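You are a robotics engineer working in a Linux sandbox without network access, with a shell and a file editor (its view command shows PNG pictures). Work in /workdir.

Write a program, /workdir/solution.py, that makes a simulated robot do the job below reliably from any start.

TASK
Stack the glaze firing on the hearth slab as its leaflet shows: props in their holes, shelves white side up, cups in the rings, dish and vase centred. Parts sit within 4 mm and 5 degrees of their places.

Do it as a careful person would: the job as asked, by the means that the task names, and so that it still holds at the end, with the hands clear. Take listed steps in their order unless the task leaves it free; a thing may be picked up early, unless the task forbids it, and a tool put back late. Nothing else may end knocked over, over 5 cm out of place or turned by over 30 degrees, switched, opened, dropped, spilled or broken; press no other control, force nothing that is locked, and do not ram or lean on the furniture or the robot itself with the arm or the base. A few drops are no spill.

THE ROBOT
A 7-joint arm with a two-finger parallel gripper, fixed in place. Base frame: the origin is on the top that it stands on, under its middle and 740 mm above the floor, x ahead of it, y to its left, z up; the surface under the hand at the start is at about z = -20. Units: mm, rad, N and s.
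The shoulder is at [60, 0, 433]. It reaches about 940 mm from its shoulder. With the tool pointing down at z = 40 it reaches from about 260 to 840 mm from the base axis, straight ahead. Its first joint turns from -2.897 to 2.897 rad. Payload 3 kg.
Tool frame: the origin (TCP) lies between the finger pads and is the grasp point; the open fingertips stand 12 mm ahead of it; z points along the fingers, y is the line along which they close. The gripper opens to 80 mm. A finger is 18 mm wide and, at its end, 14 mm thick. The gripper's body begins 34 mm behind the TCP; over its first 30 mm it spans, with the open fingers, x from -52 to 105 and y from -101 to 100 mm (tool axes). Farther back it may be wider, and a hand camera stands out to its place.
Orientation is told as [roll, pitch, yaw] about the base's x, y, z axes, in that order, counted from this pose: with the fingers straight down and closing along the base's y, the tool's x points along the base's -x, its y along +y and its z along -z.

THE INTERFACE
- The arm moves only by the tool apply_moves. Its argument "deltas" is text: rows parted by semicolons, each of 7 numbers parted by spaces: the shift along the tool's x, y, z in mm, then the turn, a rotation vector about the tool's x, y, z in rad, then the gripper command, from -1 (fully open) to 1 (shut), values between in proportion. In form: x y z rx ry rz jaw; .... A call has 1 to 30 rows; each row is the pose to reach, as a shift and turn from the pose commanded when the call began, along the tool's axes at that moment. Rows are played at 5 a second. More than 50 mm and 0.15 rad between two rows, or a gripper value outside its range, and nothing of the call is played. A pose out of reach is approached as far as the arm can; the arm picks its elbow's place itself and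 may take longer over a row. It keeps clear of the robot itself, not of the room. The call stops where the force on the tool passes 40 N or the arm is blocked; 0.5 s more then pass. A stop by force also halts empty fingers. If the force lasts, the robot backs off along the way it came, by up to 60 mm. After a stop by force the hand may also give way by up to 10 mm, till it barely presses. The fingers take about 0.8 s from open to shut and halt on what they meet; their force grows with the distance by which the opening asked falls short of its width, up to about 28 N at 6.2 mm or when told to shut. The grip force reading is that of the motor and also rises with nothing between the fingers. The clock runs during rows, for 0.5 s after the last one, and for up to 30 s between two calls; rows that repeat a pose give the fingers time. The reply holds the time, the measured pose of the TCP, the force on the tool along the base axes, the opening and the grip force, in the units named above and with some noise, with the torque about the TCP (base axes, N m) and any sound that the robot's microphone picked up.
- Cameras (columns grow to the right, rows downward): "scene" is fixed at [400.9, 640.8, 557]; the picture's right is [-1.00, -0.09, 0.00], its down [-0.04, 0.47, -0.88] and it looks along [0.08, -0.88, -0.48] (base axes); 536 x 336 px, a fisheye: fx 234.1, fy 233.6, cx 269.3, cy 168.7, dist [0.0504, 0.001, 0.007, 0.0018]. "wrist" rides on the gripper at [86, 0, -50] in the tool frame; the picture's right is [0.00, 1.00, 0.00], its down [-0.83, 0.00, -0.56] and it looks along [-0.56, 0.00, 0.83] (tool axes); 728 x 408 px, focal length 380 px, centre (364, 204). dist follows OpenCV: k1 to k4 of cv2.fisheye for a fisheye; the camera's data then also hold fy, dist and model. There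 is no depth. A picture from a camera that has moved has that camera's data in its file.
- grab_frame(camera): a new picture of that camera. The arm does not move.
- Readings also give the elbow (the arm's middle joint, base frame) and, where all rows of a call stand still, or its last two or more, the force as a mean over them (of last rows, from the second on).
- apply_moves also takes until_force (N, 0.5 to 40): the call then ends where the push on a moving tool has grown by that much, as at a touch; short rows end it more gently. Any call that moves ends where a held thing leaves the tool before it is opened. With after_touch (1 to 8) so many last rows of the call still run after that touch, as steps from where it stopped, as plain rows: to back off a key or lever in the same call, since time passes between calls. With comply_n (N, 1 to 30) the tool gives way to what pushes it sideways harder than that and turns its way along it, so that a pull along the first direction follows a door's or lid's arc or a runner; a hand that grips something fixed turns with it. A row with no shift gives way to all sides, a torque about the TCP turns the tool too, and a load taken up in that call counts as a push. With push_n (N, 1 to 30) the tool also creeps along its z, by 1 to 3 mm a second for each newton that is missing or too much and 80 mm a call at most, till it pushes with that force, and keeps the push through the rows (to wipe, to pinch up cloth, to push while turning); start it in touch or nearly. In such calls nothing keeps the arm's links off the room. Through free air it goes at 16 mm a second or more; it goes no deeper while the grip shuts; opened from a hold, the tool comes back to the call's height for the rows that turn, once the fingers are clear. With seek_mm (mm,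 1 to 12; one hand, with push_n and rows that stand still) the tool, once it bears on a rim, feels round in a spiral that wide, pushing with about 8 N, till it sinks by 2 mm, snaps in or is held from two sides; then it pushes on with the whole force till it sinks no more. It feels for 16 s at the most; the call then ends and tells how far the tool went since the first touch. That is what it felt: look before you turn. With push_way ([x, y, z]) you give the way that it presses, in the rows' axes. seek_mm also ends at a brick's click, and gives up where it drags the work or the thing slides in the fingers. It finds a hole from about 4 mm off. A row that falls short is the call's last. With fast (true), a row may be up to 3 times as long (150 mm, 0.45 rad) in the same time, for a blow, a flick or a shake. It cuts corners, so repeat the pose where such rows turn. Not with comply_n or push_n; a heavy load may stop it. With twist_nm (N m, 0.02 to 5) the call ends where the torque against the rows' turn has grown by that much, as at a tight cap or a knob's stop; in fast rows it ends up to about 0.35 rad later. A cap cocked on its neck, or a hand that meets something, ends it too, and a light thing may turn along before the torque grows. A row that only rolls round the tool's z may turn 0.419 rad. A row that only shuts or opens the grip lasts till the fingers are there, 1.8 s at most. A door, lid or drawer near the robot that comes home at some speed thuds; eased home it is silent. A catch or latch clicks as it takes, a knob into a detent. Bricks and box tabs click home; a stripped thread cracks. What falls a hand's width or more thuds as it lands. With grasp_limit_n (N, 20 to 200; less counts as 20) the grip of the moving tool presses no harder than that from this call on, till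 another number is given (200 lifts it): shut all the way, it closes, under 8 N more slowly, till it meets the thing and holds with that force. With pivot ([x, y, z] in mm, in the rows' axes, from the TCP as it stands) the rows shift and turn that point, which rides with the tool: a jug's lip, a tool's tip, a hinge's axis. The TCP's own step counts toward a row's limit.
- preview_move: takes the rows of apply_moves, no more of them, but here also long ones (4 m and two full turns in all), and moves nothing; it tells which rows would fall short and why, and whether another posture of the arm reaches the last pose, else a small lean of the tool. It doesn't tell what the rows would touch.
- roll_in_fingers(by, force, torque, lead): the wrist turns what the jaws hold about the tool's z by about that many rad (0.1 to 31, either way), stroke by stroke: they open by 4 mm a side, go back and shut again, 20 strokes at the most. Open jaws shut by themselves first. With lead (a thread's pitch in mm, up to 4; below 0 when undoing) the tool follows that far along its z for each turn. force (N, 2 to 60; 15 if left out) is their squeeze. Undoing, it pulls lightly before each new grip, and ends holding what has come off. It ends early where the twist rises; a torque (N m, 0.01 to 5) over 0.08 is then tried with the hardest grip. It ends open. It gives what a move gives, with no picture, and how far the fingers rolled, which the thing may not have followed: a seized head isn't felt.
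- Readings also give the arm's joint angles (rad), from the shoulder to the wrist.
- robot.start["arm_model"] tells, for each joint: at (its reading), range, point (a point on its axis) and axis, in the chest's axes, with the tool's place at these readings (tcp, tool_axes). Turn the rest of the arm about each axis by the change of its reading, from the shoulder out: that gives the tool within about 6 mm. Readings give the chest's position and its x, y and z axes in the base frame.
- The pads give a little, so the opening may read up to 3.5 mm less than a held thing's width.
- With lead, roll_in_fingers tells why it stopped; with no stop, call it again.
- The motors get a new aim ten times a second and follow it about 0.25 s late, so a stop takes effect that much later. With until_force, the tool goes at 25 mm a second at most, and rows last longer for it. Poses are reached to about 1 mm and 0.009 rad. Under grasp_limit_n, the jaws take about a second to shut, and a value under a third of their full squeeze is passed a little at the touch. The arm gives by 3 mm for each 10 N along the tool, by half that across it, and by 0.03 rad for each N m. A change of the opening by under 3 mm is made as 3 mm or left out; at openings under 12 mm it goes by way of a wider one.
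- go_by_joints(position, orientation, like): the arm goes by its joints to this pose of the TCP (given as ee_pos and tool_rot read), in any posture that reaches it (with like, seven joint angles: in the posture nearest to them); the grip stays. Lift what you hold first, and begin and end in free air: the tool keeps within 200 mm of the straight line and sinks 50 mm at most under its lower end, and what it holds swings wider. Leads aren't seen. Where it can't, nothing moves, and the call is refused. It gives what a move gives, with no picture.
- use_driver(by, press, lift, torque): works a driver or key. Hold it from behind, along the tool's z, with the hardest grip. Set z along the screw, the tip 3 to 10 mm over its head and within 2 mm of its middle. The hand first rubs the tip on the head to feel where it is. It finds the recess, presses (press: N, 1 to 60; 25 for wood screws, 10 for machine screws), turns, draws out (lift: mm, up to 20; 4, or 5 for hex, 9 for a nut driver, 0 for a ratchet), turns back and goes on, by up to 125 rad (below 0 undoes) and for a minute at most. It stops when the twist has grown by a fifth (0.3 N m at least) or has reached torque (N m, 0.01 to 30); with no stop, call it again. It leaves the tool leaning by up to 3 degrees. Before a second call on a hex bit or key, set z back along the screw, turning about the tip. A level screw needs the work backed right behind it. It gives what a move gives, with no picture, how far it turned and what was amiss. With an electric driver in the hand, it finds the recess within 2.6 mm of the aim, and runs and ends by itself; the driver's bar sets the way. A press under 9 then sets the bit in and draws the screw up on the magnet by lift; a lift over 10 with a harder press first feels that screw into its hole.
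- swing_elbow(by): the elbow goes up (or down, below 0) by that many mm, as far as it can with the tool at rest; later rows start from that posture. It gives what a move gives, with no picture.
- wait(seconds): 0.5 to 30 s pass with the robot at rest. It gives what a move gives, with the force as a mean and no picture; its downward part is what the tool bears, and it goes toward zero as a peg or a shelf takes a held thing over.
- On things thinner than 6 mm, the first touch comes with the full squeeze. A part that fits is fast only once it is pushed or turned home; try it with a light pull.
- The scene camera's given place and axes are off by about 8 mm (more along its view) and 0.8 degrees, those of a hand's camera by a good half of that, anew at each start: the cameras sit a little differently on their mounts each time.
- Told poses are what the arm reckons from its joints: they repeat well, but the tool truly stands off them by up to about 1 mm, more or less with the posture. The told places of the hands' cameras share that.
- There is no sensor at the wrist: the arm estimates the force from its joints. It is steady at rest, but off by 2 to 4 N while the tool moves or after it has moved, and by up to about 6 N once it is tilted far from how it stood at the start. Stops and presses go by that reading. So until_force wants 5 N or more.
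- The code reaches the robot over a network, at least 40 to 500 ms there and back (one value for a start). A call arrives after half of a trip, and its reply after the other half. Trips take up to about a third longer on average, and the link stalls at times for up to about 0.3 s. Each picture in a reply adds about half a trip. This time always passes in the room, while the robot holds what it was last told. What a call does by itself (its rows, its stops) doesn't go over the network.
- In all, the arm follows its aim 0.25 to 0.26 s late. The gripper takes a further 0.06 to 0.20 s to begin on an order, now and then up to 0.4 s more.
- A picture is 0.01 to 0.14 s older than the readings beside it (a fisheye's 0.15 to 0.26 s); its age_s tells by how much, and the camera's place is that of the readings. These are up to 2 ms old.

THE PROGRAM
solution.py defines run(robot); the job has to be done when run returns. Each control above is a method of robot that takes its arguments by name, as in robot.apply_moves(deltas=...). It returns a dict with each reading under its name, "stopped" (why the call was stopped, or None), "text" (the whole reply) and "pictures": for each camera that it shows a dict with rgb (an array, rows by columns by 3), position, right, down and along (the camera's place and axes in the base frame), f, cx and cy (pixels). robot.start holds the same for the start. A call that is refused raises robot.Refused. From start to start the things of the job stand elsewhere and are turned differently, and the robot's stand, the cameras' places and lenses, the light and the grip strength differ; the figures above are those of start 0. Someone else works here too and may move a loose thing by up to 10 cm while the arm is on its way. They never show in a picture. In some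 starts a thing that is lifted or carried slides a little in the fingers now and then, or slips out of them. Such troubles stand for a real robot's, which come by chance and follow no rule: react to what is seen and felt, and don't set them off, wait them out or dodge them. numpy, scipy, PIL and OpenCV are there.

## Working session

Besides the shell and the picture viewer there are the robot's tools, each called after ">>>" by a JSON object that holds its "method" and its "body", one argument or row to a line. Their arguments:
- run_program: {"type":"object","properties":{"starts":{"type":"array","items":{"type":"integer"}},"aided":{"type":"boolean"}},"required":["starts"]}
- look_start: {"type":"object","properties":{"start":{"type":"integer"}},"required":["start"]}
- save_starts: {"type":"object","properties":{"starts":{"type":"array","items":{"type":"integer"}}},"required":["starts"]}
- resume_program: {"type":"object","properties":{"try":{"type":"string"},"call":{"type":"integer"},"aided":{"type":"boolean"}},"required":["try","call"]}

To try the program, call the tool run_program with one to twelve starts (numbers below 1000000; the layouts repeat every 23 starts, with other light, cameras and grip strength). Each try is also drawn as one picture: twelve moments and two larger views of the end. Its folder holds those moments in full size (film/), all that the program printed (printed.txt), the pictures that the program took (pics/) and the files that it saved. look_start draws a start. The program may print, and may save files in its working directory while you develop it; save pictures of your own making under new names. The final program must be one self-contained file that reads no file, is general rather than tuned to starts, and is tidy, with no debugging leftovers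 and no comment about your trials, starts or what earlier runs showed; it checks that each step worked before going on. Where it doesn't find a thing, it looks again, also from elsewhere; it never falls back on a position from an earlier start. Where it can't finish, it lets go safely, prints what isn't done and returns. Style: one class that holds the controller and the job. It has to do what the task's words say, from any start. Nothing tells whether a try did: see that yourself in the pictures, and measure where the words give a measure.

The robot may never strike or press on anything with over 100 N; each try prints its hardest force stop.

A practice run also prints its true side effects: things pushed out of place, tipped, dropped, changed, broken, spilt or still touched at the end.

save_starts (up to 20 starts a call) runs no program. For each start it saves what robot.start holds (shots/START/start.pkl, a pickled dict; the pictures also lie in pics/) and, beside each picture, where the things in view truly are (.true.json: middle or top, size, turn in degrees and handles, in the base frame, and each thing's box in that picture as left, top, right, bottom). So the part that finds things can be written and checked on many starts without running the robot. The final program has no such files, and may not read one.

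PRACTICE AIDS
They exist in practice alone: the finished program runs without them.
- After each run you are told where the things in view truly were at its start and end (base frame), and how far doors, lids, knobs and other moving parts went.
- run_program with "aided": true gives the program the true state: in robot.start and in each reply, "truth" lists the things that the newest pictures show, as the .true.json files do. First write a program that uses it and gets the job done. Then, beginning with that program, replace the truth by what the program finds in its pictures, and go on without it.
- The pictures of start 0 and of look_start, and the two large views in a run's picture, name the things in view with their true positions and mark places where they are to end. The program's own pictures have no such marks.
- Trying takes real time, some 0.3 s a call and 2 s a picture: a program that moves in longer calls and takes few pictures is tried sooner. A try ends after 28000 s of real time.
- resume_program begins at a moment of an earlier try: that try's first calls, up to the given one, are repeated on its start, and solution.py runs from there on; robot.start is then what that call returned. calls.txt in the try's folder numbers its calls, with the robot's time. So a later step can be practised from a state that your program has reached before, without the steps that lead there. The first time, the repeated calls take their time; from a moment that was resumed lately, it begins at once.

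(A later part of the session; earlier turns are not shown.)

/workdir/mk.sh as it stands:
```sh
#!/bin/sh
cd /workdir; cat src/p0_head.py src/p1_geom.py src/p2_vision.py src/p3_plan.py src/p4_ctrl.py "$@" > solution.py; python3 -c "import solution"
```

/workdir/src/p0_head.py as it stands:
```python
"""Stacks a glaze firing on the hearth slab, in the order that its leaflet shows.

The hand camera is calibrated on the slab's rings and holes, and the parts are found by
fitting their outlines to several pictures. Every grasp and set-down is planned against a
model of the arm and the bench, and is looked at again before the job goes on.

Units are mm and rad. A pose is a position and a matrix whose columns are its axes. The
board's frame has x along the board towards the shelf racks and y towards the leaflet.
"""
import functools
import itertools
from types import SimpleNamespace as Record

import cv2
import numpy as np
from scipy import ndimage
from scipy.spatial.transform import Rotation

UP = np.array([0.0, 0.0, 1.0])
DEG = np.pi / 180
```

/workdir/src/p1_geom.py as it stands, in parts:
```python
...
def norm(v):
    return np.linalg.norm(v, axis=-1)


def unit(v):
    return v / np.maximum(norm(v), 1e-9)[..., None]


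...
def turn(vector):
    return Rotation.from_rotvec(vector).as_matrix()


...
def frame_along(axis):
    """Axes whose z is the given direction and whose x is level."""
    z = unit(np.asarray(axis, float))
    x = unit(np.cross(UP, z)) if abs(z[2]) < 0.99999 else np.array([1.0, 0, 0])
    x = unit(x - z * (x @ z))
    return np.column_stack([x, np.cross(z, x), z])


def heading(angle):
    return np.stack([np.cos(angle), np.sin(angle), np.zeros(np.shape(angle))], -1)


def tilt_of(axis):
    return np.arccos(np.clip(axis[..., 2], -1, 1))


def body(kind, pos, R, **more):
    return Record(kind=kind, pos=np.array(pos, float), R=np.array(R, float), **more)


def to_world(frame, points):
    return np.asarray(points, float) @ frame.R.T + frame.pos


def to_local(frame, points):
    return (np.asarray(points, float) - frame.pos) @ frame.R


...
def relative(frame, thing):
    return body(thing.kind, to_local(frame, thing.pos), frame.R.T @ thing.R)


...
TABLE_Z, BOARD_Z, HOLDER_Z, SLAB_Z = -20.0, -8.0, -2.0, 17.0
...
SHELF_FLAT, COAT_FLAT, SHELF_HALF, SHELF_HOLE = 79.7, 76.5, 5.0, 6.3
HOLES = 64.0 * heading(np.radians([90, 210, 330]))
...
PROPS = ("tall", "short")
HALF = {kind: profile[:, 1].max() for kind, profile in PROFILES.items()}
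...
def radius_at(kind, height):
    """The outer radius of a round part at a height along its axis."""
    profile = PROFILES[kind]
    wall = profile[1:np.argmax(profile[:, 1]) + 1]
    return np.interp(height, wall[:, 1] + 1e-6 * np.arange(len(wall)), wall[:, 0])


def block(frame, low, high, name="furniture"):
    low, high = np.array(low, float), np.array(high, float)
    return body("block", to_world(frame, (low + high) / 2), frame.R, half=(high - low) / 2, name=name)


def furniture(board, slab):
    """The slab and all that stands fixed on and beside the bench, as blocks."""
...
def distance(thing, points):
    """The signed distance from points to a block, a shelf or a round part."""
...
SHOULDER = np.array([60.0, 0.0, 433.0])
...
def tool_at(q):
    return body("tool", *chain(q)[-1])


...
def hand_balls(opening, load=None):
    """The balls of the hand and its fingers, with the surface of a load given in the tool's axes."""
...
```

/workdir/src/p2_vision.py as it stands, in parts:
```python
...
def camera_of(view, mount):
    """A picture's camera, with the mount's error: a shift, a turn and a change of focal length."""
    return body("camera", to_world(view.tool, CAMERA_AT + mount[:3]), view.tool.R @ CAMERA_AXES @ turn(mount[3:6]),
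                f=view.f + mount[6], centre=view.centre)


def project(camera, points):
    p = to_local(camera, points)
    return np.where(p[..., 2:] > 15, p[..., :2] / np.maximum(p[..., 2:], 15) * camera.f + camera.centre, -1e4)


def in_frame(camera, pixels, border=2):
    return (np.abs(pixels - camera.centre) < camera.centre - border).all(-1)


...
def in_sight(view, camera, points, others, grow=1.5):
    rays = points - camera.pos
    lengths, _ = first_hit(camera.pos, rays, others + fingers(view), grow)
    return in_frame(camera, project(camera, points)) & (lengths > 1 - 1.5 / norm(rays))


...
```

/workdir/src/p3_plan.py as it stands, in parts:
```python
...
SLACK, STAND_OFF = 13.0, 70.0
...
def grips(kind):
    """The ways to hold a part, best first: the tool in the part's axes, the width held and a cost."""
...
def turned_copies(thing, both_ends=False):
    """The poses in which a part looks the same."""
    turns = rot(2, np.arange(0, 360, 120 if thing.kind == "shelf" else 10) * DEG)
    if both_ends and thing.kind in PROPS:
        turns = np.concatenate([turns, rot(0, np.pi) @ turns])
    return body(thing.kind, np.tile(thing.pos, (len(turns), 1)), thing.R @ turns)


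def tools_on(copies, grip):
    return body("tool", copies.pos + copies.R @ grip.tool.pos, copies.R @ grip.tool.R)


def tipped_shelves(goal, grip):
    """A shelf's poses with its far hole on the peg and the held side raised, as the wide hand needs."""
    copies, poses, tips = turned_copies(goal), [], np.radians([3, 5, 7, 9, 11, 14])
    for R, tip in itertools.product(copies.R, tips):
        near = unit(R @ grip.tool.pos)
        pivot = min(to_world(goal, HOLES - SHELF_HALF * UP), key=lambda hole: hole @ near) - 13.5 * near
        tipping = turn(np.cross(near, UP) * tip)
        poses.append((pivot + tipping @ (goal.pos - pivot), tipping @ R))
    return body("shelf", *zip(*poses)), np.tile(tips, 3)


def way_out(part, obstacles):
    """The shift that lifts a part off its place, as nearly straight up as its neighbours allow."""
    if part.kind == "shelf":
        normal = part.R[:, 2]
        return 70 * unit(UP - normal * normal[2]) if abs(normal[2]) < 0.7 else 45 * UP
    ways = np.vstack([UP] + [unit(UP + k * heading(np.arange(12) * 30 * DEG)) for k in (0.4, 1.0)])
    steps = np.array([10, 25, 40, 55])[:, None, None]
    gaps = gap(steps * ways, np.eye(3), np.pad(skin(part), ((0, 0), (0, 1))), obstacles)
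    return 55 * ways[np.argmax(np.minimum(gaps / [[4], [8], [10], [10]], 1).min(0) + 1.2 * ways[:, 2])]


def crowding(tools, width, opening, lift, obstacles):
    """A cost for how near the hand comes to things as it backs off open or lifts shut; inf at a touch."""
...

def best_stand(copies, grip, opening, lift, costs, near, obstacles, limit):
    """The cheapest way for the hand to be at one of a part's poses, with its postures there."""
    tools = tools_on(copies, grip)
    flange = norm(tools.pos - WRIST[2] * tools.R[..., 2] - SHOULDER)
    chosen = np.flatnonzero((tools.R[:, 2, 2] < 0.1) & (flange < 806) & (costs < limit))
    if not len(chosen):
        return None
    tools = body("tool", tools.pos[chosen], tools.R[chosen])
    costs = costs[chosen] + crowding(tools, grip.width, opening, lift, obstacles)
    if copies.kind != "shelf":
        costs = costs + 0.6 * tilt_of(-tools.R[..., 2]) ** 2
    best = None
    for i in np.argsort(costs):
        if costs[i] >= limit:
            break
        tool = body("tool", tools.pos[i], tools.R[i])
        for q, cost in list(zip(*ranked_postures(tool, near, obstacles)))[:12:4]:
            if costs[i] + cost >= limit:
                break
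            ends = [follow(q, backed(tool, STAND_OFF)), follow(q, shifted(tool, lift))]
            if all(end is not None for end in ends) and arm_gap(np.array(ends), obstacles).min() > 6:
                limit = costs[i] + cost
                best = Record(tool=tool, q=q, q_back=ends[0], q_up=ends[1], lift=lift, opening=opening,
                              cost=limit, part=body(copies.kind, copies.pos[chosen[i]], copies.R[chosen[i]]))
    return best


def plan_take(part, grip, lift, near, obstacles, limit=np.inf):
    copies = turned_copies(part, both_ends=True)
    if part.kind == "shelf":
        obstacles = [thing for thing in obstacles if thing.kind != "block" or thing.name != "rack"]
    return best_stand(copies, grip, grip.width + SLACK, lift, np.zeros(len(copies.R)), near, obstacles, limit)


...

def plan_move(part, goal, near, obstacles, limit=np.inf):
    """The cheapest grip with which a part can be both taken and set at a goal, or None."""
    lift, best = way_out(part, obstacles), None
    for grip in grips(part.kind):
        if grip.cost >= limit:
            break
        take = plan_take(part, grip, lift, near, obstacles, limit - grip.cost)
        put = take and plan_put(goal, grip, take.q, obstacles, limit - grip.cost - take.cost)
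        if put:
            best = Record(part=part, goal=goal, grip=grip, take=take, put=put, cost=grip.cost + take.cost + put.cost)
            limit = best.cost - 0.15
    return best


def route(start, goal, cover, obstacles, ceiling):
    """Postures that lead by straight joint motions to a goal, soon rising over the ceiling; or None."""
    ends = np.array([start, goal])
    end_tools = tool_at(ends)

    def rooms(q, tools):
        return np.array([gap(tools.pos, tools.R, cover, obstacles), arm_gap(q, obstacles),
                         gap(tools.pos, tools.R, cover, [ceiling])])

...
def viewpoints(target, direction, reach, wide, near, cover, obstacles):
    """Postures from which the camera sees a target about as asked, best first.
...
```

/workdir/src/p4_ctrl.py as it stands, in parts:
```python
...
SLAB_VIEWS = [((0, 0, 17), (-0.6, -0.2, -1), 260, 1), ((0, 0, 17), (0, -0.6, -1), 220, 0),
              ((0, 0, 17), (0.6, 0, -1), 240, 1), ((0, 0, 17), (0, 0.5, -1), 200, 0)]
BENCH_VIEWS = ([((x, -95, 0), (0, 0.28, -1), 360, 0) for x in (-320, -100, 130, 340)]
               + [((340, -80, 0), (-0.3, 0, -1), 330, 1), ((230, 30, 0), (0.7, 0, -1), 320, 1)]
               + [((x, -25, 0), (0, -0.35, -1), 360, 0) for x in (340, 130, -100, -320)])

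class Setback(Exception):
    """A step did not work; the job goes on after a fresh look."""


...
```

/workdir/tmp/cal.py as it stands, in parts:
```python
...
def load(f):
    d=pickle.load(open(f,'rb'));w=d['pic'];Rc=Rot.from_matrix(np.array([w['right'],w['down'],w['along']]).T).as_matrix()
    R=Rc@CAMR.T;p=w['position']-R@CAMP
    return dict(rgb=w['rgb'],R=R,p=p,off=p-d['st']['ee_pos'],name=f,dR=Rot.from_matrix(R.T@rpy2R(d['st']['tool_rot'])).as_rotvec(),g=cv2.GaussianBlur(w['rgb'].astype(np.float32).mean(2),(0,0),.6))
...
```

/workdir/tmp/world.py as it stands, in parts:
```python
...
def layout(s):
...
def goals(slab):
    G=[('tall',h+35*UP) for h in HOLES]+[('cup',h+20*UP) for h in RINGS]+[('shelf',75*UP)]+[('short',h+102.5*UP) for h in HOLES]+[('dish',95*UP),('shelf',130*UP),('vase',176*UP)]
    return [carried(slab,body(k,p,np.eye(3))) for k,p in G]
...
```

```bash
cd /workdir; cat tmp/t8.py; python3 - <<'E'
s=open('src/p3_plan.py').read()
a=s.index('def tipped_shelves');b=s.index('def way_out')
s=s[:a]+'''def tipped_shelves(goal, grip, tip):
    """A shelf's poses with its far hole on the peg and the held side raised, as the wide hand may need."""
    poses = []
    for R in turned_copies(goal).R:
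        near = unit(R @ grip.tool.pos)
        pivot = min(to_world(goal, HOLES - SHELF_HALF * UP), key=lambda hole: hole @ near) - 13.5 * near
        tipping = turn(np.cross(near, UP) * tip)
        poses.append((pivot + tipping @ (goal.pos - pivot), tipping @ R))
    return body("shelf", *zip(*poses))


'''+s[b:]
s=s.replace("def best_stand(copies, grip, opening, lift, costs, near, obstacles, limit):","def best_stand(copies, grip, opening, lift, near, obstacles, limit, extra=0.0):")
s=s.replace('''    chosen = np.flatnonzero((tools.R[:, 2, 2] < 0.1) & (flange < 806) & (costs < limit))
    if not len(chosen):
        return None
    tools = body("tool", tools.pos[chosen], tools.R[chosen])
    costs = costs[chosen] + crowding(tools, grip.width, opening, lift, obstacles)
    if copies.kind != "shelf":
        costs = costs + 0.6 * tilt_of(-tools.R[..., 2]) ** 2
    best = None
''','''    costs = extra + 0.6 * tilt_of(-tools.R[..., 2]) ** 2 * (copies.kind != "shelf")
    chosen = np.flatnonzero((tools.R[:, 2, 2] < 0.1) & (flange < 806) & (costs < limit))
    if not len(chosen):
        return None
    tools = body("tool", tools.pos[chosen], tools.R[chosen])
    costs = costs[chosen] + crowding(tools, grip.width, opening, lift, obstacles)
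    best = None
''')
a=s.index('    return best_stand(copies, grip, grip.width + SLACK');b=s.index('def plan_move')
s=s[:a]+'''    return best_stand(copies, grip, grip.width + SLACK, lift, near, obstacles, limit)


def plan_put(goal, grip, near, obstacles, limit=np.inf):
    if goal.kind != "shelf":
        return best_stand(turned_copies(goal), grip, grip.width + 10, 45 * UP, near, obstacles, limit)
    best = None
    for tip in np.radians([0, 2, 4, 6, 7.5, 9, 11]):
        opening = grip.width + 8 + 4 * SHELF_FLAT * np.sin(tip)
        best = best_stand(tipped_shelves(goal, grip, tip), grip, opening, 35 * UP, near, obstacles,
                          best.cost if best else limit, 14 * tip) or best
    return best


'''+s[b:]
a=s.index('def route')
s=s[:a]+'''def resting_places(kind, board, obstacles):
    """Poses in which a round part can wait on the roomiest spots of the board: lying, or a pot standing."""
    xs, ys = np.arange(-360, 361, 15.0), np.arange(-110, 111, 15.0)
    spots = to_world(board, np.stack(np.broadcast_arrays(xs, ys[:, None], BOARD_Z), -1).reshape(-1, 3))
    room = np.min([distance(thing, spots + 8 * UP) for thing in obstacles
                   if thing.kind != "block" or thing.name not in ("table", "board")], 0)
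    merit = np.where(room > HALF[kind] + 12, np.minimum(room, 90) - 0.2 * norm(spots - SHOULDER), -np.inf)
    while np.isfinite(merit.max()):
        spot = spots[merit.argmax()]
        merit[norm(spots - spot) < 80] = -np.inf
        poses = [] if kind in PROPS else [body(kind, spot + HALF[kind] * UP, np.eye(3))]
        if kind in ("cup", *PROPS):
            poses += [body(kind, spot + radius_at(kind, 0) * UP, frame_along(heading(yaw)))
                      for yaw in np.arange(0, 360, 30) * DEG]
        yield poses


def plan_detour(part, goal, board, near, obstacles):
    """A move to a place on the board from which the part can be taken to its goal; with no goal, to any."""
    lift, best = way_out(part, obstacles), None

    def cheapest(plan):
        stands = [(grip, stand) for grip in grips(part.kind) for stand in [plan(grip)] if stand]
        return sorted(stands, key=lambda entry: entry[0].cost + entry[1].cost)

    takes = cheapest(lambda grip: plan_take(part, grip, lift, near, obstacles, 9))[:8]
    puts = cheapest(lambda grip: plan_put(goal, grip, near, obstacles, 7))[::2] if goal and takes else []
    for poses in itertools.islice(resting_places(part.kind, board, obstacles + [part]), 5):
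        for pose in poses:
            limit, onward = best.cost if best else 18.0, np.inf if goal else 0.0
            for grip, put in puts:
                take = plan_take(pose, grip, 55 * UP, near, obstacles, min(onward, limit) - grip.cost - put.cost)
                onward = take.cost + grip.cost + put.cost if take else onward
            for grip, take in takes:
                put = plan_put(pose, grip, take.q, obstacles, limit - onward - grip.cost - take.cost)
                if put:
                    limit = onward + grip.cost + take.cost + put.cost
                    best = Record(part=part, goal=pose, grip=grip, take=take, put=put, cost=limit)
        if best and best.cost < 9:
            break
    return best


'''+s[a:]
open('src/p3_plan.py','w').write(s)
E
cat > tmp/t23.py <<'E'
from world import *
q0=np.array([0.6,0.4,0,2.0,0,0.7,0.6])
def desc(b,pl): return '%s %s lean%.0f d%s c%.1f(t%.1f p%.1f) tooltilt %.0f/%.0f'%(pl.part.kind,to_local(b,pl.part.pos).round(),tilt_of(-pl.grip.tool.R[:,2])/DEG,pl.grip.tool.pos.round(),pl.cost,pl.take.cost,pl.put.cost,tilt_of(-pl.take.tool.R[:,2])/DEG,tilt_of(-pl.put.tool.R[:,2])/DEG)
for s in map(int,sys.argv[1:]):
    b,sl,P=layout(s);F=[body(*f) for f in pickle.load(open(f'/workdir/tmp/found{s}.pkl','rb'))]
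    F+=[p for p in P if not any(norm(p.pos-f.pos)<10 for f in F)];done=[];t=time.time();print('==',s);costs=[]
    for g in goals(sl):
        for attempt in range(2):
            best=None;ob=lambda p:furniture(b,sl)+done+[o for o in F if o is not p]
            for p in F:
                if p.kind==g.kind: best=plan_move(p,g,q0,ob(p),best.cost if best else 12) or best
            if best:
                F=[f for f in F if f is not best.part];done.append(g);costs.append('%.1f'%best.cost)
                if best.cost>5 and g.kind!='shelf' or attempt: print('   ',desc(b,best))
                if g.kind=='shelf': costs[-1]+='/%.0f'%(tilt_of(best.put.part.R[:,2])/DEG)
                break
            t1=time.time()
            for p in F:
                if p.kind==g.kind and g.kind!='shelf':
                    best=plan_detour(p,g,b,q0,ob(p))
                    if best: break
            if not best: print('    NO PLAN',g.kind,[to_local(b,p.pos).round() for p in F if p.kind==g.kind]);done.append(g);break
            print('    detour',desc(b,best),'to',to_local(b,best.goal.pos).round(),relative(b,best.goal).R[:,2],'%.0fs'%(time.time()-t1))
            F=[f for f in F if f is not best.part]+[best.goal]
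    print('    ',*costs,'%.0fs'%(time.time()-t),flush=True)
E
export OMP_NUM_THREADS=1; (python3 tmp/t23.py 0 1 2 3 4 5 6 7 8 9 10 11 > tmp/a.txt 2>&1 &  python3 tmp/t23.py 12 13 14 15 16 17 18 19 20 21 22 > tmp/b.txt 2>&1; wait); cat tmp/a.txt tmp/b.txt
```

```text
from world import *
for k in COUNTS: print(k,len(grips(k)),end='; ')
print()
for s in map(int,sys.argv[1:]):
    board,slab,P=layout(s);F=furniture(board,slab);placed=[];q=np.array([1.295,.155,.028,2.257,0,.731,1.326]);t0=time.time()
    print('== start',s,len(P),to_local(board,[0,0,0]))
    for g in goals(slab):
        best=None;C=[p for p in P if p.kind==g.kind]
        if not C: placed.append(g);continue
        for p in C:
            pl=plan_move(p,g,q,F+placed+[o for o in P if o is not p],best.cost if best else np.inf)
            if pl: best=pl
        if best:
            p=best.part;gt=best.grip.tool
            if best.cost>6: print('  ',g.kind,to_local(board,p.pos).round(),'tilt %.0f'%(tilt_of(p.R[:,2])/DEG),'lean %.0f'%(tilt_of(-gt.R[:,2])/DEG),'costs %.1f %.1f %.1f'%(best.grip.cost,best.take.cost,best.put.cost),best.take.q,'tip %.0f'%(tilt_of(best.put.part.R[:,2])/DEG))
            q=best.put.q
        else:
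            p=C[0];O=F+placed+[o for o in P if o is not p];L=way_out(p,O)
            tk=[(round(tilt_of(-gr.tool.R[:,2])/DEG)) for gr in grips(p.kind) if plan_take(p,gr,L,q,O)]
            tk2=[(round(tilt_of(-gr.tool.R[:,2])/DEG)) for gr in grips(p.kind) if plan_take(p,gr,L,q,F)] if not tk else ''
            print('  FAIL',g.kind,to_local(board,p.pos).round(),'tilt %.0f'%(tilt_of(p.R[:,2])/DEG),'takes',sorted(set(tk)),'alone',sorted(set(tk2)))
        P=[o for o in P if o is not p];placed.append(g)
    print('  time %.0f'%(time.time()-t0),flush=True)
Still running in the background as job /tmp/bash_jobs.1000/19721be7fc7e (pid 3362).
```

```bash
cd /workdir; cat tmp/a.txt tmp/b.txt
```

```text
== 0
    tall [   6. -204.   -6.] lean80 d[7. 0. 8.] c8.6(t1.1 p5.3) tooltilt 11/80
     0.3 0.4 8.6 0.6 0.3 0.6 4.4/9 0.8 1.0 4.0 0.9 1.2/0 0.6 39s
== 1
    tall [450. -71.  -7.] lean70 d[ 7.  0. 27.] c6.0(t0.8 p3.2) tooltilt 20/70
    NO PLAN cup [array([-440.,   54.,    1.])]
     0.3 0.3 6.0 0.7 0.9 4.5/9 1.6 3.5 4.3 1.1 1.3/0 0.4 58s
== 2
    detour tall [244.   3.  26.] lean80 d[ 7.  0. 26.] c7.6(t1.6 p0.3) tooltilt 33/10 to [-180.   25.    6.] [0.71 0.71 0.  ] 59s
    tall [-180.   25.    6.] lean70 d[ 7.  0. 27.] c3.7(t0.3 p1.4) tooltilt 20/70
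     0.3 3.5 3.7 0.9 0.6 2.7 4.5/9 0.8 1.0 4.1 0.7 1.3/0 0.8 109s
== 3
    short [ 435. -160.   -6.] lean80 d[ 7.  0. 15.] c7.6(t3.5 p1.9) tooltilt 15/80
     0.2 0.3 0.9 0.6 0.5 1.1 4.5/9 0.4 2.9 7.6 0.8 1.3/0 0.5 30s
== 4
    NO PLAN tall [array([ 126., -195.,   -6.])]
     0.2 0.9 0.6 0.4 0.9 4.5/9 0.8 0.8 0.9 1.1 1.3/0 0.6 28s
== 5
    detour tall [ 294. -209.   -6.] lean70 d[ 7.  0. 27.] c9.3(t2.6 p0.7) tooltilt 21/20 to [165. 100.   6.] [-0.97  0.26  0.  ] 50s
    tall [165. 100.   6.] lean60 d[ 6.  0. 20.] c4.2(t0.9 p1.5) tooltilt 30/60
    detour short [ -16. -197.   -7.] lean90 d[ 4.  0. 14.] c6.7(t1.0 p0.4) tooltilt 1/0 to [-195.  100.    6.] [0.97 0.26 0.  ] 20s
    short [-195.  100.    6.] lean60 d[ 6.  0. 10.] c3.9(t0.4 p1.8) tooltilt 30/60
     0.3 0.4 4.2 0.5 0.4 2.2 4.2/9 0.7 3.8 3.9 0.6 1.9/0 0.4 106s
== 6
    detour tall [451. -16.  -6.] lean90 d[ 7.  0. 17.] c11.5(t4.2 p0.4) tooltilt 10/0 to [-180.  -50.    6.] [-0.26  0.97  0.  ] 58s
    tall [-180.  -50.    6.] lean60 d[ 6.  0. 20.] c4.7(t0.8 p2.2) tooltilt 30/60
    detour short [ -99. -199.   -6.] lean90 d[ 4.  0. 14.] c5.9(t0.5 p0.4) tooltilt 1/0 to [-330.  100.    6.] [0.97 0.26 0.  ] 18s
    short [-330.  100.    6.] lean60 d[ 6.  0. 10.] c3.6(t0.6 p1.2) tooltilt 30/60
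     0.5 0.9 4.7 0.5 0.5 0.7 4.0/9 0.4 1.0 3.6 0.6 1.5/0 0.5 111s
== 7
    short [285.  -3.  18.] lean60 d[ 6.  0. 10.] c5.2(t2.1 p1.3) tooltilt 19/60
     0.4 0.3 3.6 0.7 0.6 3.0 4.6/9 0.7 4.0 5.2 0.6 1.3/0 0.9 35s
== 8
    detour tall [ 145. -210.   -6.] lean80 d[7. 0. 8.] c6.7(t0.4 p0.4) tooltilt 11/10 to [-195.  100.    6.] [0.97 0.26 0.  ] 28s
    tall [-195.  100.    6.] lean60 d[ 6.  0. 20.] c4.0(t0.7 p1.5) tooltilt 30/60
     0.2 0.4 4.0 0.5 0.5 0.7 4.2/9 1.0 1.0 4.6 2.0 1.9/0 0.4 67s
== 9
     0.2 0.2 0.3 0.5 0.5 0.7 4.5/9 0.7 0.7 0.9 0.7 1.3/0 3.5 32s
== 10
    detour cup [-317. -100.   12.] lean40 d[ 3.  0. 14.] c5.5(t2.5 p1.0) tooltilt 40/40 to [165. 100.  12.] [0. 0. 1.] 9s
    cup [165. 100.  12.] lean10 d[ 0.  0. 10.] c1.0(t0.5 p0.4) tooltilt 10/10
     0.4 1.4 3.6 0.6 0.5 1.0 4.5/9 1.2 3.1 4.1 0.6 1.3/0 0.9 37s
== 11
    NO PLAN cup [array([-442.,  -36.,    0.])]
     0.2 0.2 0.5 0.6 0.8 4.6/9 0.6 0.4 0.9 0.7 1.7/0 0.4 36s
== 12
    tall [  54. -206.   -6.] lean80 d[ 7.  0. 18.] c6.7(t1.7 p2.9) tooltilt 11/80
    cup [-393. -113.   13.] lean30 d[ 3.  0. 11.] c5.7(t1.0 p3.7) tooltilt 30/30
    detour cup [-441.   38.    0.] lean90 d[4. 0. 4.] c8.5(t0.4 p0.5) tooltilt 10/10 to [-285.   40.   14.] [ 0.71 -0.71  0.  ] 19s
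    cup [-285.   40.   14.] lean40 d[ 4.  0. 10.] c5.8(t0.9 p3.7) tooltilt 50/40
     3.8 4.0 6.7 0.9 5.7 5.8 4.5/9 0.4 1.2 4.1 0.7 1.2/0 0.4 73s
== 13
    short [129. -48.   5.] lean80 d[7. 0. 8.] c6.5(t1.9 p2.4) tooltilt 10/80
     0.2 3.0 4.0 0.6 0.5 0.6 4.5/9 4.2 3.9 6.5 2.1 1.3/0 0.8 57s
== 14
    detour tall [ 221. -198.   -6.] lean90 d[ 4.  0. 25.] c8.6(t3.0 p0.2) tooltilt 1/0 to [-195.  -20.    6.] [-0.71 -0.71  0.  ] 62s
    tall [-195.  -20.    6.] lean80 d[ 4.  0. 26.] c3.9(t0.8 p1.6) tooltilt 10/80
     0.2 0.4 3.9 0.6 0.6 0.6 4.4/9 0.7 3.8 3.8 0.8 1.2/0 0.6 104s
== 15
    detour cup [-196. -205.    1.] lean110 d[0. 0. 4.] c8.8(t0.8 p0.4) tooltilt 23/20 to [-195.  100.   14.] [-0.97 -0.26  0.  ] 7s
    cup [-195.  100.   14.] lean40 d[ 4.  0. 10.] c5.9(t0.8 p3.9) tooltilt 50/40
     0.2 0.3 3.4 0.6 0.6 5.9 4.4/9 0.4 1.2 3.2 0.9 1.2/0 0.4 38s
== 16
    detour tall [ 251. -209.   -7.] lean70 d[ 7.  0. 27.] c8.8(t1.2 p0.7) tooltilt 21/20 to [165. 100.   6.] [-0.97  0.26  0.  ] 26s
    tall [165. 100.   6.] lean60 d[ 6.  0. 28.] c5.2(t1.1 p2.2) tooltilt 30/60
     0.2 0.5 5.2 0.8 0.7 2.5 4.5/9 0.7 0.6 0.9 1.0 1.7/2 0.4 57s
== 17
    detour tall [  84. -205.   -6.] lean100 d[7. 0. 6.] c6.4(t0.4 p0.2) tooltilt 10/10 to [-270.  -35.    6.] [-0.26 -0.97  0.  ] 37s
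    tall [-270.  -35.    6.] lean60 d[ 6.  0. 20.] c3.4(t0.5 p1.1) tooltilt 30/60
     0.2 0.3 3.4 0.6 0.8 2.3 4.5/9 0.5 0.6 3.9 1.1 1.3/0 0.4 71s
== 18
    tall [454. -72.  -6.] lean60 d[ 6.  0. 20.] c5.0(t0.6 p2.7) tooltilt 29/60
    cup [-383. -135.   12.] lean40 d[ 4.  0. 10.] c7.2(t2.2 p3.8) tooltilt 40/40
     0.3 0.3 5.0 0.8 0.8 7.2 4.4/9 0.3 0.3 3.9 0.8 1.2/0 0.7 28s
== 19
    detour cup [-202. -209.    0.] lean130 d[5. 0. 0.] c16.6(t4.8 p1.0) tooltilt 43/41 to [-225.  -65.   14.] [-0.71  0.71  0.  ] 15s
    cup [-225.  -65.   14.] lean30 d[ 3.  0. 11.] c7.8(t2.9 p4.0) tooltilt 60/30
     0.3 0.3 0.4 0.7 0.6 7.8 4.5/9 0.5 0.7 1.7 0.7 1.3/0 2.9 46s
== 20
    detour cup [ -73. -205.    1.] lean100 d[ 0.  0. 10.] c10.5(t0.4 p0.5) tooltilt 13/10 to [-360.   -5.   14.] [ 0.97 -0.26  0.  ] 15s
    cup [-360.   -5.   14.] lean30 d[ 3.  0. 11.] c7.5(t2.9 p3.7) tooltilt 60/30
     0.3 0.3 0.6 0.6 0.6 7.5 4.6/9 0.5 3.6 4.2 0.6 1.9/0 0.4 47s
== 21
     0.3 0.4 3.7 0.6 0.4 0.6 4.5/9 0.4 3.6 3.7 4.0 1.3/0 2.1 41s
== 22
    detour tall [312.   2.  26.] lean90 d[ 4.  0. 17.] c6.4(t0.9 p0.4) tooltilt 47/0 to [-195.  100.    6.] [-0.97 -0.26  0.  ] 28s
    tall [-195.  100.    6.] lean60 d[ 6.  0. 20.] c3.6(t0.6 p1.2) tooltilt 30/60
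     0.3 4.4 3.6 0.6 0.5 1.2 4.6/9 0.6 3.0 3.8 0.9 1.3/0 0.6 69s
```

```bash
cd /workdir; cat > tmp/t24.py <<'E'
import world
from world import *
q0=np.array([0.6,0.4,0,2.0,0,0.7,0.6])
for s,kind in ((1,'cup'),(11,'cup'),(19,'cup'),(4,'tall')):
    b,sl,P=layout(s);F=[body(*f) for f in pickle.load(open(f'/workdir/tmp/found{s}.pkl','rb'))]
    p=[f for f in F if f.kind==kind and f.R[2,2]<.5][0];O=furniture(b,sl)+[f for f in F if f is not p]+P[-2:]
    print('==',s,p.pos,norm(p.pos-SHOULDER),p.R[:,2],[(f.kind,to_local(b,f.pos).round()) for f in F if norm(f.pos-p.pos)<140])
    for name,OO in (('all',O),('same gone',[o for o in O if o.kind!=kind]),('alone',furniture(b,sl))):
        L=way_out(p,OO);R=[(g,plan_take(p,g,L,q0,OO)) for g in grips(kind)];R=sorted([(t.cost,round(tilt_of(-g.tool.R[:,2])/DEG),g.tool.pos.round(),t.q) for g,t in R if t],key=lambda e:e[0])
        print(name,len(R),R[:2])
    print('min flange',[(round(tilt_of(-g.tool.R[:,2])/DEG),round(norm((lambda t:t.pos-207*t.R[...,2])(tools_on(turned_copies(p),g))-SHOULDER).min())) for g in grips(kind)[::14]])
E
OMP_NUM_THREADS=1 python3 tmp/t24.py
```

```text
== 1 [810.5  -24.48   0.59] 866.504799653285 [ 0.7  -0.71  0.01] [('cup', array([-395.,  -41.,   12.])), ('cup', array([-440.,   54.,    1.]))]
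all 35 [(np.float64(0.30624171445866777), 100, array([7., 0., 3.]), array([-0.  ,  1.26, -0.04,  1.27,  0.07,  0.36,  0.73])), (np.float64(0.3111456208973103), 100, array([7., 0., 9.]), array([-0.01,  1.27, -0.04,  1.24,  0.06,  0.38,  0.73]))]
same gone 39 [(np.float64(0.30624171445866777), 100, array([7., 0., 3.]), array([-0.  ,  1.26, -0.04,  1.27,  0.07,  0.36,  0.73])), (np.float64(0.31030126492809906), 100, array([4., 0., 4.]), array([ 0.04,  1.31, -0.09,  1.12, -0.1 ,  0.58,  0.89]))]
alone 39 [(np.float64(0.30624171445866777), 100, array([7., 0., 3.]), array([-0.  ,  1.26, -0.04,  1.27,  0.07,  0.36,  0.73])), (np.float64(0.31030126492809906), 100, array([4., 0., 4.]), array([ 0.04,  1.31, -0.09,  1.12, -0.1 ,  0.58,  0.89]))]
min flange [(0, 1016), (20, 961), (20, 958), (20, 963), (40, 890), (70, 787), (80, 754), (90, 724), (100, 699), (40, 899), (40, 895), (60, 816), (110, 684), (120, 662), (120, 669), (90, 719), (60, 825), (130, 659), (90, 723)]
== 11 [875.36 108.53   0.47] 929.3390423730733 [ 0.7  -0.72  0.03] [('cup', array([-442.,  -36.,    0.]))]
all 6 [(np.float64(1.9160424873790622), 120, array([6., 0., 1.]), array([ 0.25,  1.59, -0.2 ,  0.69, -0.45,  0.49, -1.65])), (np.float64(2.345299685229107), 130, array([5., 0., 0.]), array([ 0.33,  1.6 , -0.36,  0.72, -0.61,  0.47, -1.36]))]
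same gone 6 [(np.float64(1.9160424873790622), 120, array([6., 0., 1.]), array([ 0.25,  1.59, -0.2 ,  0.69, -0.45,  0.49, -1.65])), (np.float64(2.345299685229107), 130, array([5., 0., 0.]), array([ 0.33,  1.6 , -0.36,  0.72, -0.61,  0.47, -1.36]))]
alone 6 [(np.float64(1.9160424873790622), 120, array([6., 0., 1.]), array([ 0.25,  1.59, -0.2 ,  0.69, -0.45,  0.49, -1.65])), (np.float64(2.128684410456902), 130, array([5., 0., 0.]), array([ 0.28,  1.6 , -0.25,  0.7 , -0.76,  0.5 , -1.32]))]
min flange [(0, 1058), (20, 997), (20, 994), (20, 998), (40, 923), (70, 822), (80, 792), (90, 766), (100, 746), (40, 931), (40, 928), (60, 850), (110, 736), (120, 721), (120, 727), (90, 761), (60, 857), (130, 724), (90, 764)]
== 19 [828.29 330.45   0.2 ] 941.6955026651384 [0.72 0.69 0.05] [('cup', array([-202., -209.,    0.]))]
all 1 [(np.float64(4.764184815867947), 130, array([5., 0., 0.]), array([0.34, 1.67, 0.23, 0.63, 0.68, 0.24, 2.02]))]
same gone 1 [(np.float64(4.764184815867947), 130, array([5., 0., 0.]), array([0.34, 1.67, 0.23, 0.63, 0.68, 0.24, 2.02]))]
alone 1 [(np.float64(4.764184815867947), 130, array([5., 0., 0.]), array([0.34, 1.67, 0.23, 0.63, 0.68, 0.24, 2.02]))]
min flange [(0, 1125), (20, 1080), (20, 1078), (20, 1083), (40, 1017), (70, 916), (80, 880), (90, 846), (100, 815), (40, 1027), (40, 1024), (60, 947), (110, 792), (120, 758), (120, 767), (90, 843), (60, 957), (130, 745), (90, 848)]
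== 4 [586.24 552.81  -6.44] 880.6981038368377 [-0.96  0.29  0.  ] [('tall', array([ 126., -195.,   -6.])), ('short', array([  92., -127.,   19.]))]
all 0 []
same gone 0 []
alone 48 [(np.float64(0.44646636000658046), 110, array([ 7.,  0., 15.]), array([ 0.88,  1.41, -0.08,  0.94, -0.38,  0.69,  1.46])), (np.float64(0.45475051620368456), 100, array([7., 0., 6.]), array([ 0.86,  1.42, -0.05,  0.89, -0.15,  0.76,  1.25]))]
min flange [(0, 819), (10, 784), (20, 754), (20, 750), (30, 722), (50, 684), (40, 694), (50, 677), (60, 666), (40, 695), (30, 717), (110, 733), (120, 764), (130, 798), (70, 661), (130, 803), (100, 698), (120, 761)]
```

```bash
cd /workdir; cat > tmp/t25.py <<'E'
from world import *
import re
src=open('/workdir/src/p4_ctrl.py').read();exec(src[src.index('SAFE_Z'):src.index('class Setback')])
def cover(V,b,sl,P):
    g=to_world(b,np.stack(np.broadcast_arrays(np.arange(-460,461,40.),np.arange(-220,171,35.)[:,None],25.),-1));n=0
    for v in V:
        c=camera_of(v,np.zeros(7));n=n+(in_sight(v,c,g,furniture(b,sl)+P[-2:],8)&in_frame(c,project(c,g),20))
    return n
if len(sys.argv)>1: BENCH_VIEWS=eval(sys.argv[1])
N=[]
for s in (1,4,11,19):
    b,sl,P=layout(s);q=np.array([1.295,.155,.028,2.257,0,.731,1.326]);V=[];way=0
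    for t,d,r,w in SLAB_VIEWS+BENCH_VIEWS:
        o=viewpoints(to_world(b,t),b.R@d,r,b.R[:,w],q,hand_balls(80),furniture(b,sl)+P[-2:]+[block(b,[-480,-260,-60],[500,180,85])])
        if o: way+=np.abs(o[0]-q).max();q=o[0];V.append(Record(tool=tool_at(q),width=80,f=380,centre=np.array([363.5,203.5])))
    N.append(cover(V[4:],b,sl,P));print(len(V),'way %.1f'%way)
print(np.min(N,0)[::-1])
E
export OMP_NUM_THREADS=1; python3 tmp/t25.py & python3 tmp/t25.py "[((x, 45, 0), (0, 0.3, -1), 360, 0) for x in (-340, -120, 100)]+[((370,60,0),(0,.3,-1),370,0),((340, -80, 0), (-0.3, 0, -1), 330, 1), ((230, 30, 0), (0.7, 0, -1), 320, 1)]+[((x, -115, 0), (0, 0.1, -1), 360, 0) for x in (340, 130, -100, -330)]+[((x, -35, 0), (0, -0.35, -1), 360, 0) for x in (-330,-100,130,340)]" > tmp/b.txt; wait; cat tmp/b.txt
```

```text
14 way 18.2
14 way 18.2
14 way 17.5
14 way 18.2
[[0 0 0 0 0 0 0 0 0 0 0 0 0 0 1 1 1 0 0 0 0 1 0 0]
 [0 0 0 0 0 0 1 1 1 1 1 1 1 1 2 2 2 0 0 0 0 1 2 0]
 [1 2 2 3 3 3 4 3 4 4 4 3 3 3 5 5 4 3 3 3 2 3 3 1]
 [1 2 3 3 3 3 4 3 4 4 4 3 3 4 5 5 3 1 0 0 0 2 3 1]
 [2 2 3 3 3 3 5 3 4 4 4 4 3 4 6 5 4 3 3 3 3 3 5 2]
 [2 3 4 4 4 4 5 4 5 5 5 7 4 5 7 8 8 6 5 5 5 6 6 2]
 [2 4 4 4 4 4 5 6 6 6 6 6 6 6 8 8 8 6 6 6 6 6 6 3]
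 [2 4 4 4 4 4 4 6 6 6 6 5 6 6 8 8 8 7 6 6 6 6 5 3]
 [1 4 4 3 3 3 3 5 5 4 4 4 5 5 6 6 6 6 5 5 4 4 4 2]
 [1 3 3 3 3 3 4 4 4 4 4 3 5 4 6 6 5 5 5 5 4 4 3 1]
 [2 2 3 3 3 3 3 3 4 4 4 4 2 4 5 6 5 5 5 5 4 4 3 1]
 [0 1 2 2 2 3 3 3 4 4 3 3 3 4 4 4 3 4 5 5 4 3 3 1]]
18 way 21.8
18 way 21.8
18 way 21.1
18 way 21.8
[[ 1  2  1  1  1  2  3  1  1  1  1  1  2  2  2  2  3  0  0  0  0  1  1  1]
 [ 2  2  2  2  2  3  3  2  2  2  3  3  2  2  3  3  3  0  0  0  0  2  2  1]
 [ 3  3  3  4  4  4  5  5  6  6  5  5  5  5  7  7  4  3  3  3  2  4  3  2]
 [ 2  3  5  5  5  4  5  6  7  7  7  5  5  7  8  8  4  0  0  0  0  1  4  2]
 [ 2  4  5  5  5  5  6  6  7  7  7  5  5  7  9  8  7  5  7  7  7  6  5  3]
 [ 2  5  6  5  5  5  6  7  8  7  6  5  6  8  9  9  9  8  7  7  7  6  7  3]
 [ 3  4  6  6  6  6  5  8  8  8  7  6  7  8 11 10 10  8  8  8  8  7  7  4]
 [ 2  4  5  5  5  6  6  9  9  9  8  7  8  8 11 10 10  8  7  7  7  6  5  3]
 [ 1  4  4  3  3  3  3  5  5  4  5  4  5  5  6  6  6  6  5  5  4  4  4  2]
 [ 1  4  3  3  3  3  2  4  4  4  4  3  5  4  6  6  5  5  5  5  4  4  3  2]
 [ 1  3  3  3  3  3  3  4  4  4  3  3  3  4  5  6  5  5  5  5  4  4  3  1]
 [ 1  2  3  3  3  3  2  4  4  4  3  3  2  4  4  4  3  4  5  5  4  4  3  1]]
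```

```bash
cd /workdir; ls runs/010_start0/pics | grep -c png; wc -l runs/010_start0/calls.txt; sed -n 20,34p runs/010_start0/calls.txt | cut -c1-150; cat tmp/pk.py; ls runs/010_start0/*.pkl | sed 's/.*\///' | tr '\n' ' '; python3 - <<'E'
import sys;sys.path.insert(0,'tmp')
from world import *
H=set()
for s in range(23):
    b,sl,P=layout(s)
    for p in P:
        if p.kind in PROPS and p.R[2,2]>.999 and p.pos[2]-HALF[p.kind]>-7.2: H.add(tuple(to_local(b,p.pos).round()))
print(H)
last={}
for f in sorted(glob.glob('runs/010_start0/v*.pkl')):
    d=pickle.load(open(f,'rb'))
    for t in d['truth']:
        if 'vase' in t['name']: print(f[-14:],t['centre'],end='; ')
E
cd /workdir; python3 tmp/pk.py tmp/m1.png 3 0.85 $(ls runs/010_start0/v*.pkl | sed -n '27,30p;47,48p')
```

```text
56
257 runs/010_start0/calls.txt
20 33.2 s apply_moves
21 34.6 s apply_moves
22 34.6 s grab_frame
23 42.9 s go_by_joints
24 44.9 s apply_moves
25 45.0 s grab_frame
26 46.0 s apply_moves
27 47.4 s apply_moves
28 48.4 s apply_moves
29 49.3 s apply_moves
30 50.3 s apply_moves
31 51.5 s go_by_joints
32 52.8 s go_by_joints
33 52.9 s grab_frame
34 54.1 s apply_moves
import sys,pickle,cv2,numpy as np
out,cols,sc=sys.argv[1],int(sys.argv[2]),float(sys.argv[3]);I=[]
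for f in sys.argv[4:]:
    d=pickle.load(open(f,'rb'));im=cv2.resize(d['rgb'][...,::-1].copy(),None,fx=sc,fy=sc,interpolation=cv2.INTER_AREA);cv2.putText(im,f[-28:-4],(3,14),0,.5,(0,255,255));I.append(im)
while len(I)%cols:I.append(I[0]*0)
cv2.imwrite(out,np.vstack([np.hstack(I[i:i+cols]) for i in range(0,len(I),cols)]))
v000_s.pkl v001_s.pkl v002_pre.pkl v003_held.pkl v004_near.pkl v005_post.pkl v006_pre.pkl v007_held.pkl v008_near.pkl v009_post.pkl v010_pre.pkl v011_held.pkl v012_near.pkl v013_post.pkl v014_pre.pkl v015_held.pkl v016_near.pkl v017_post.pkl v018_pre.pkl v019_held.pkl v020_near.pkl v021_post.pkl v022_pre.pkl v023_held.pkl v024_near.pkl v025_post.pkl v026_pre.pkl v027_held.pkl v028_near.pkl v029_post.pkl v030_pre.pkl v031_held.pkl v032_near.pkl v033_post.pkl v034_pre.pkl v035_held.pkl v036_near.pkl v037_post.pkl v038_pre.pkl v039_held.pkl v040_near.pkl v041_post.pkl v042_pre.pkl v043_held.pkl v044_near.pkl v045_post.pkl v046_pre.pkl v047_held.pkl v048_near.pkl v049_post.pkl v050_pre.pkl v051_held.pkl v052_near.pkl v053_post.pkl {(np.float64(190.0), np.float64(-55.0), np.float64(21.0)), (np.float64(350.0), np.float64(-125.0), np.float64(21.0)), (np.float64(270.0), np.float64(-55.0), np.float64(33.0))}
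rt0/v000_s.pkl [769.0, 10.0, 33.0]; rt0/v001_s.pkl [769.0, 10.0, 33.0]; 0/v002_pre.pkl [769.0, 10.0, 33.0]; /v003_held.pkl [769.0, 10.0, 33.0]; /v004_near.pkl [769.0, 10.0, 33.0]; /v005_post.pkl [769.0, 10.0, 33.0]; 0/v006_pre.pkl [769.0, 10.0, 33.0]; /v007_held.pkl [769.0, 10.0, 33.0]; /v008_near.pkl [769.0, 10.0, 33.0]; /v009_post.pkl [769.0, 10.0, 33.0]; 0/v010_pre.pkl [769.0, 10.0, 33.0]; /v011_held.pkl [769.0, 10.0, 33.0]; /v012_near.pkl [769.0, 10.0, 33.0]; /v013_post.pkl [769.0, 10.0, 33.0]; 0/v014_pre.pkl [769.0, 10.0, 33.0]; /v015_held.pkl [769.0, 10.0, 33.0]; /v016_near.pkl [769.0, 10.0, 33.0]; /v017_post.pkl [769.0, 10.0, 33.0]; 0/v018_pre.pkl [769.0, 10.0, 33.0]; /v019_held.pkl [769.0, 10.0, 33.0]; /v020_near.pkl [769.0, 10.0, 33.0]; /v021_post.pkl [769.0, 10.0, 33.0]; 0/v022_pre.pkl [769.0, 10.0, 33.0]; /v023_held.pkl [769.0, 10.0, 33.0]; /v024_near.pkl [769.0, 10.0, 33.0]; /v025_post.pkl [769.0, 10.0, 33.0]; 0/v026_pre.pkl [769.0, 10.0, 33.0]; /v027_held.pkl [769.0, 10.0, 33.0]; /v028_near.pkl [769.0, 10.0, 33.0]; /v029_post.pkl [769.0, 10.0, 33.0]; 0/v030_pre.pkl [769.0, 10.0, 33.0]; /v031_held.pkl [769.0, 10.0, 33.0]; /v032_near.pkl [769.0, 10.0, 33.0]; /v033_post.pkl [769.0, 10.0, 33.0]; 0/v034_pre.pkl [769.0, 10.0, 33.0]; /v035_held.pkl [769.0, 10.0, 33.0]; /v036_near.pkl [769.0, 10.0, 33.0]; /v037_post.pkl [769.0, 10.0, 33.0]; 0/v038_pre.pkl [769.0, 10.0, 33.0]; /v039_held.pkl [769.0, 10.0, 33.0]; /v040_near.pkl [769.0, 10.0, 33.0]; /v041_post.pkl [769.0, 10.0, 33.0]; 0/v042_pre.pkl [769.0, 10.0, 33.0]; /v043_held.pkl [769.0, 10.0, 33.0]; /v044_near.pkl [769.0, 10.0, 33.0]; /v045_post.pkl [769.0, 10.0, 33.0]; 0/v046_pre.pkl [769.0, 10.0, 33.0]; /v047_held.pkl [769.0, 10.0, 33.0]; /v048_near.pkl [769.0, 10.0, 33.0]; /v049_post.pkl [769.0, 10.0, 33.0]; 0/v050_pre.pkl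 [769.0, 10.0, 33.0]; /v051_held.pkl [722.0, 46.0, 33.0]; /v052_near.pkl [722.0, 46.0, 33.0]; /v053_post.pkl [722.0, 46.0, 33.0]; 
```

View /workdir/tmp/m1.png

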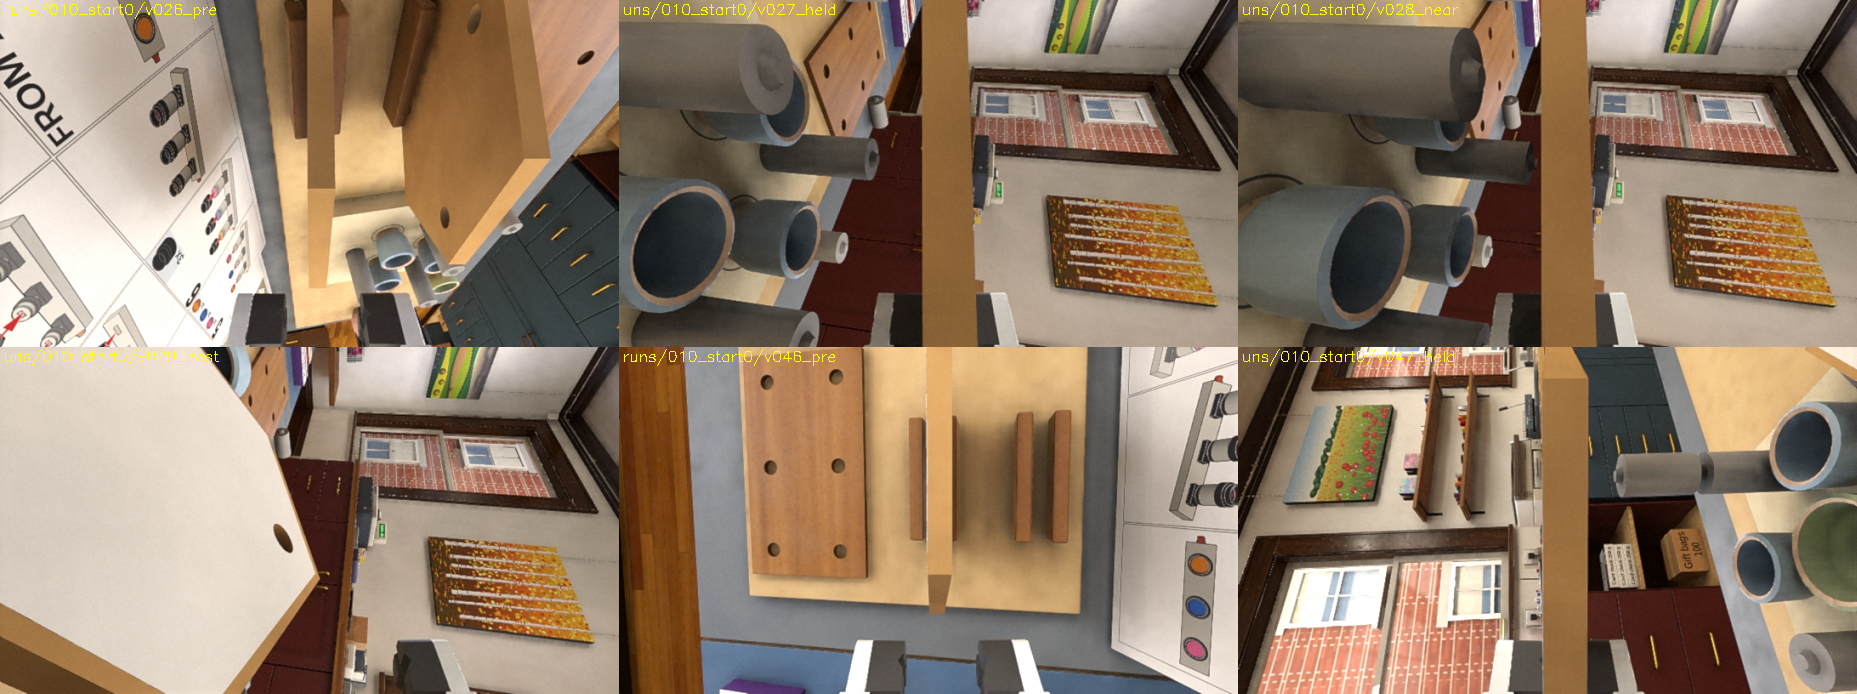

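```bash
cd /workdir; tail -12 runs/010_start0/printed.txt | cut -c1-150; python3 tmp/pk.py tmp/m1.png 2 0.7 runs/010_start0/v050_pre.pkl runs/010_start0/v051_held.pkl
```

```text
-- vase [-337.    9.   33.] lean 0 [ 0.  0. 34.] cost 0.9 w34.3 tip 0
 322.5 pre       F[-2.2  1.   0.1] w46.2 e[0.4 0.4 0.2] r[2. 0. 0.] dq0.05  
 325.1 at        F[-1.4 -0.5 -0.2] w46.2 e[ 0.1  0.3 -0.4] r[-7. -1.  0.] dq0.03  
 326.5 shut      F[-1.3 -0.7 -0.2] w0.0 e[ 0.1  0.  -0.4] r[-7. -1.  0.]  
 328.4 lift      F[-3.2  1.  -1.9] w0.0 e[ 0.5 -0.8  0.3] r[2. 0. 0.] dq0.04  
 331.4 above     F[-1.5  0.8  0.5] w0.0 e[-0.4 -0.4  0.4] r[0. 0. 4.] dq0.00  
   held (array([ 185.23, -208.35, -205.8 ]), 0, -83.0) tilt want 0.4
 332.7 near      F[-2.3  0.4 -0.1] w0.0 e[ 0.4  0.4 -0.1] r[-1.  2. -5.]  
 334.6 down      F[-2.2  0.2  1.3] w0.0 e[-0.3  0.2 -1.6] r[-1.  2.  2.] dq0.00  
 335.8 open      F[-2.2  0.2  1.2] w44.2  
 337.1 back      F[-1.8  0.5 -3.1] w44.2 e[ 0.1 -0.3  0.5] r[ 1. -2. -5.] dq0.00  
   placed (array([ 184.6 , -208.56, -160.  ]), 0)
```

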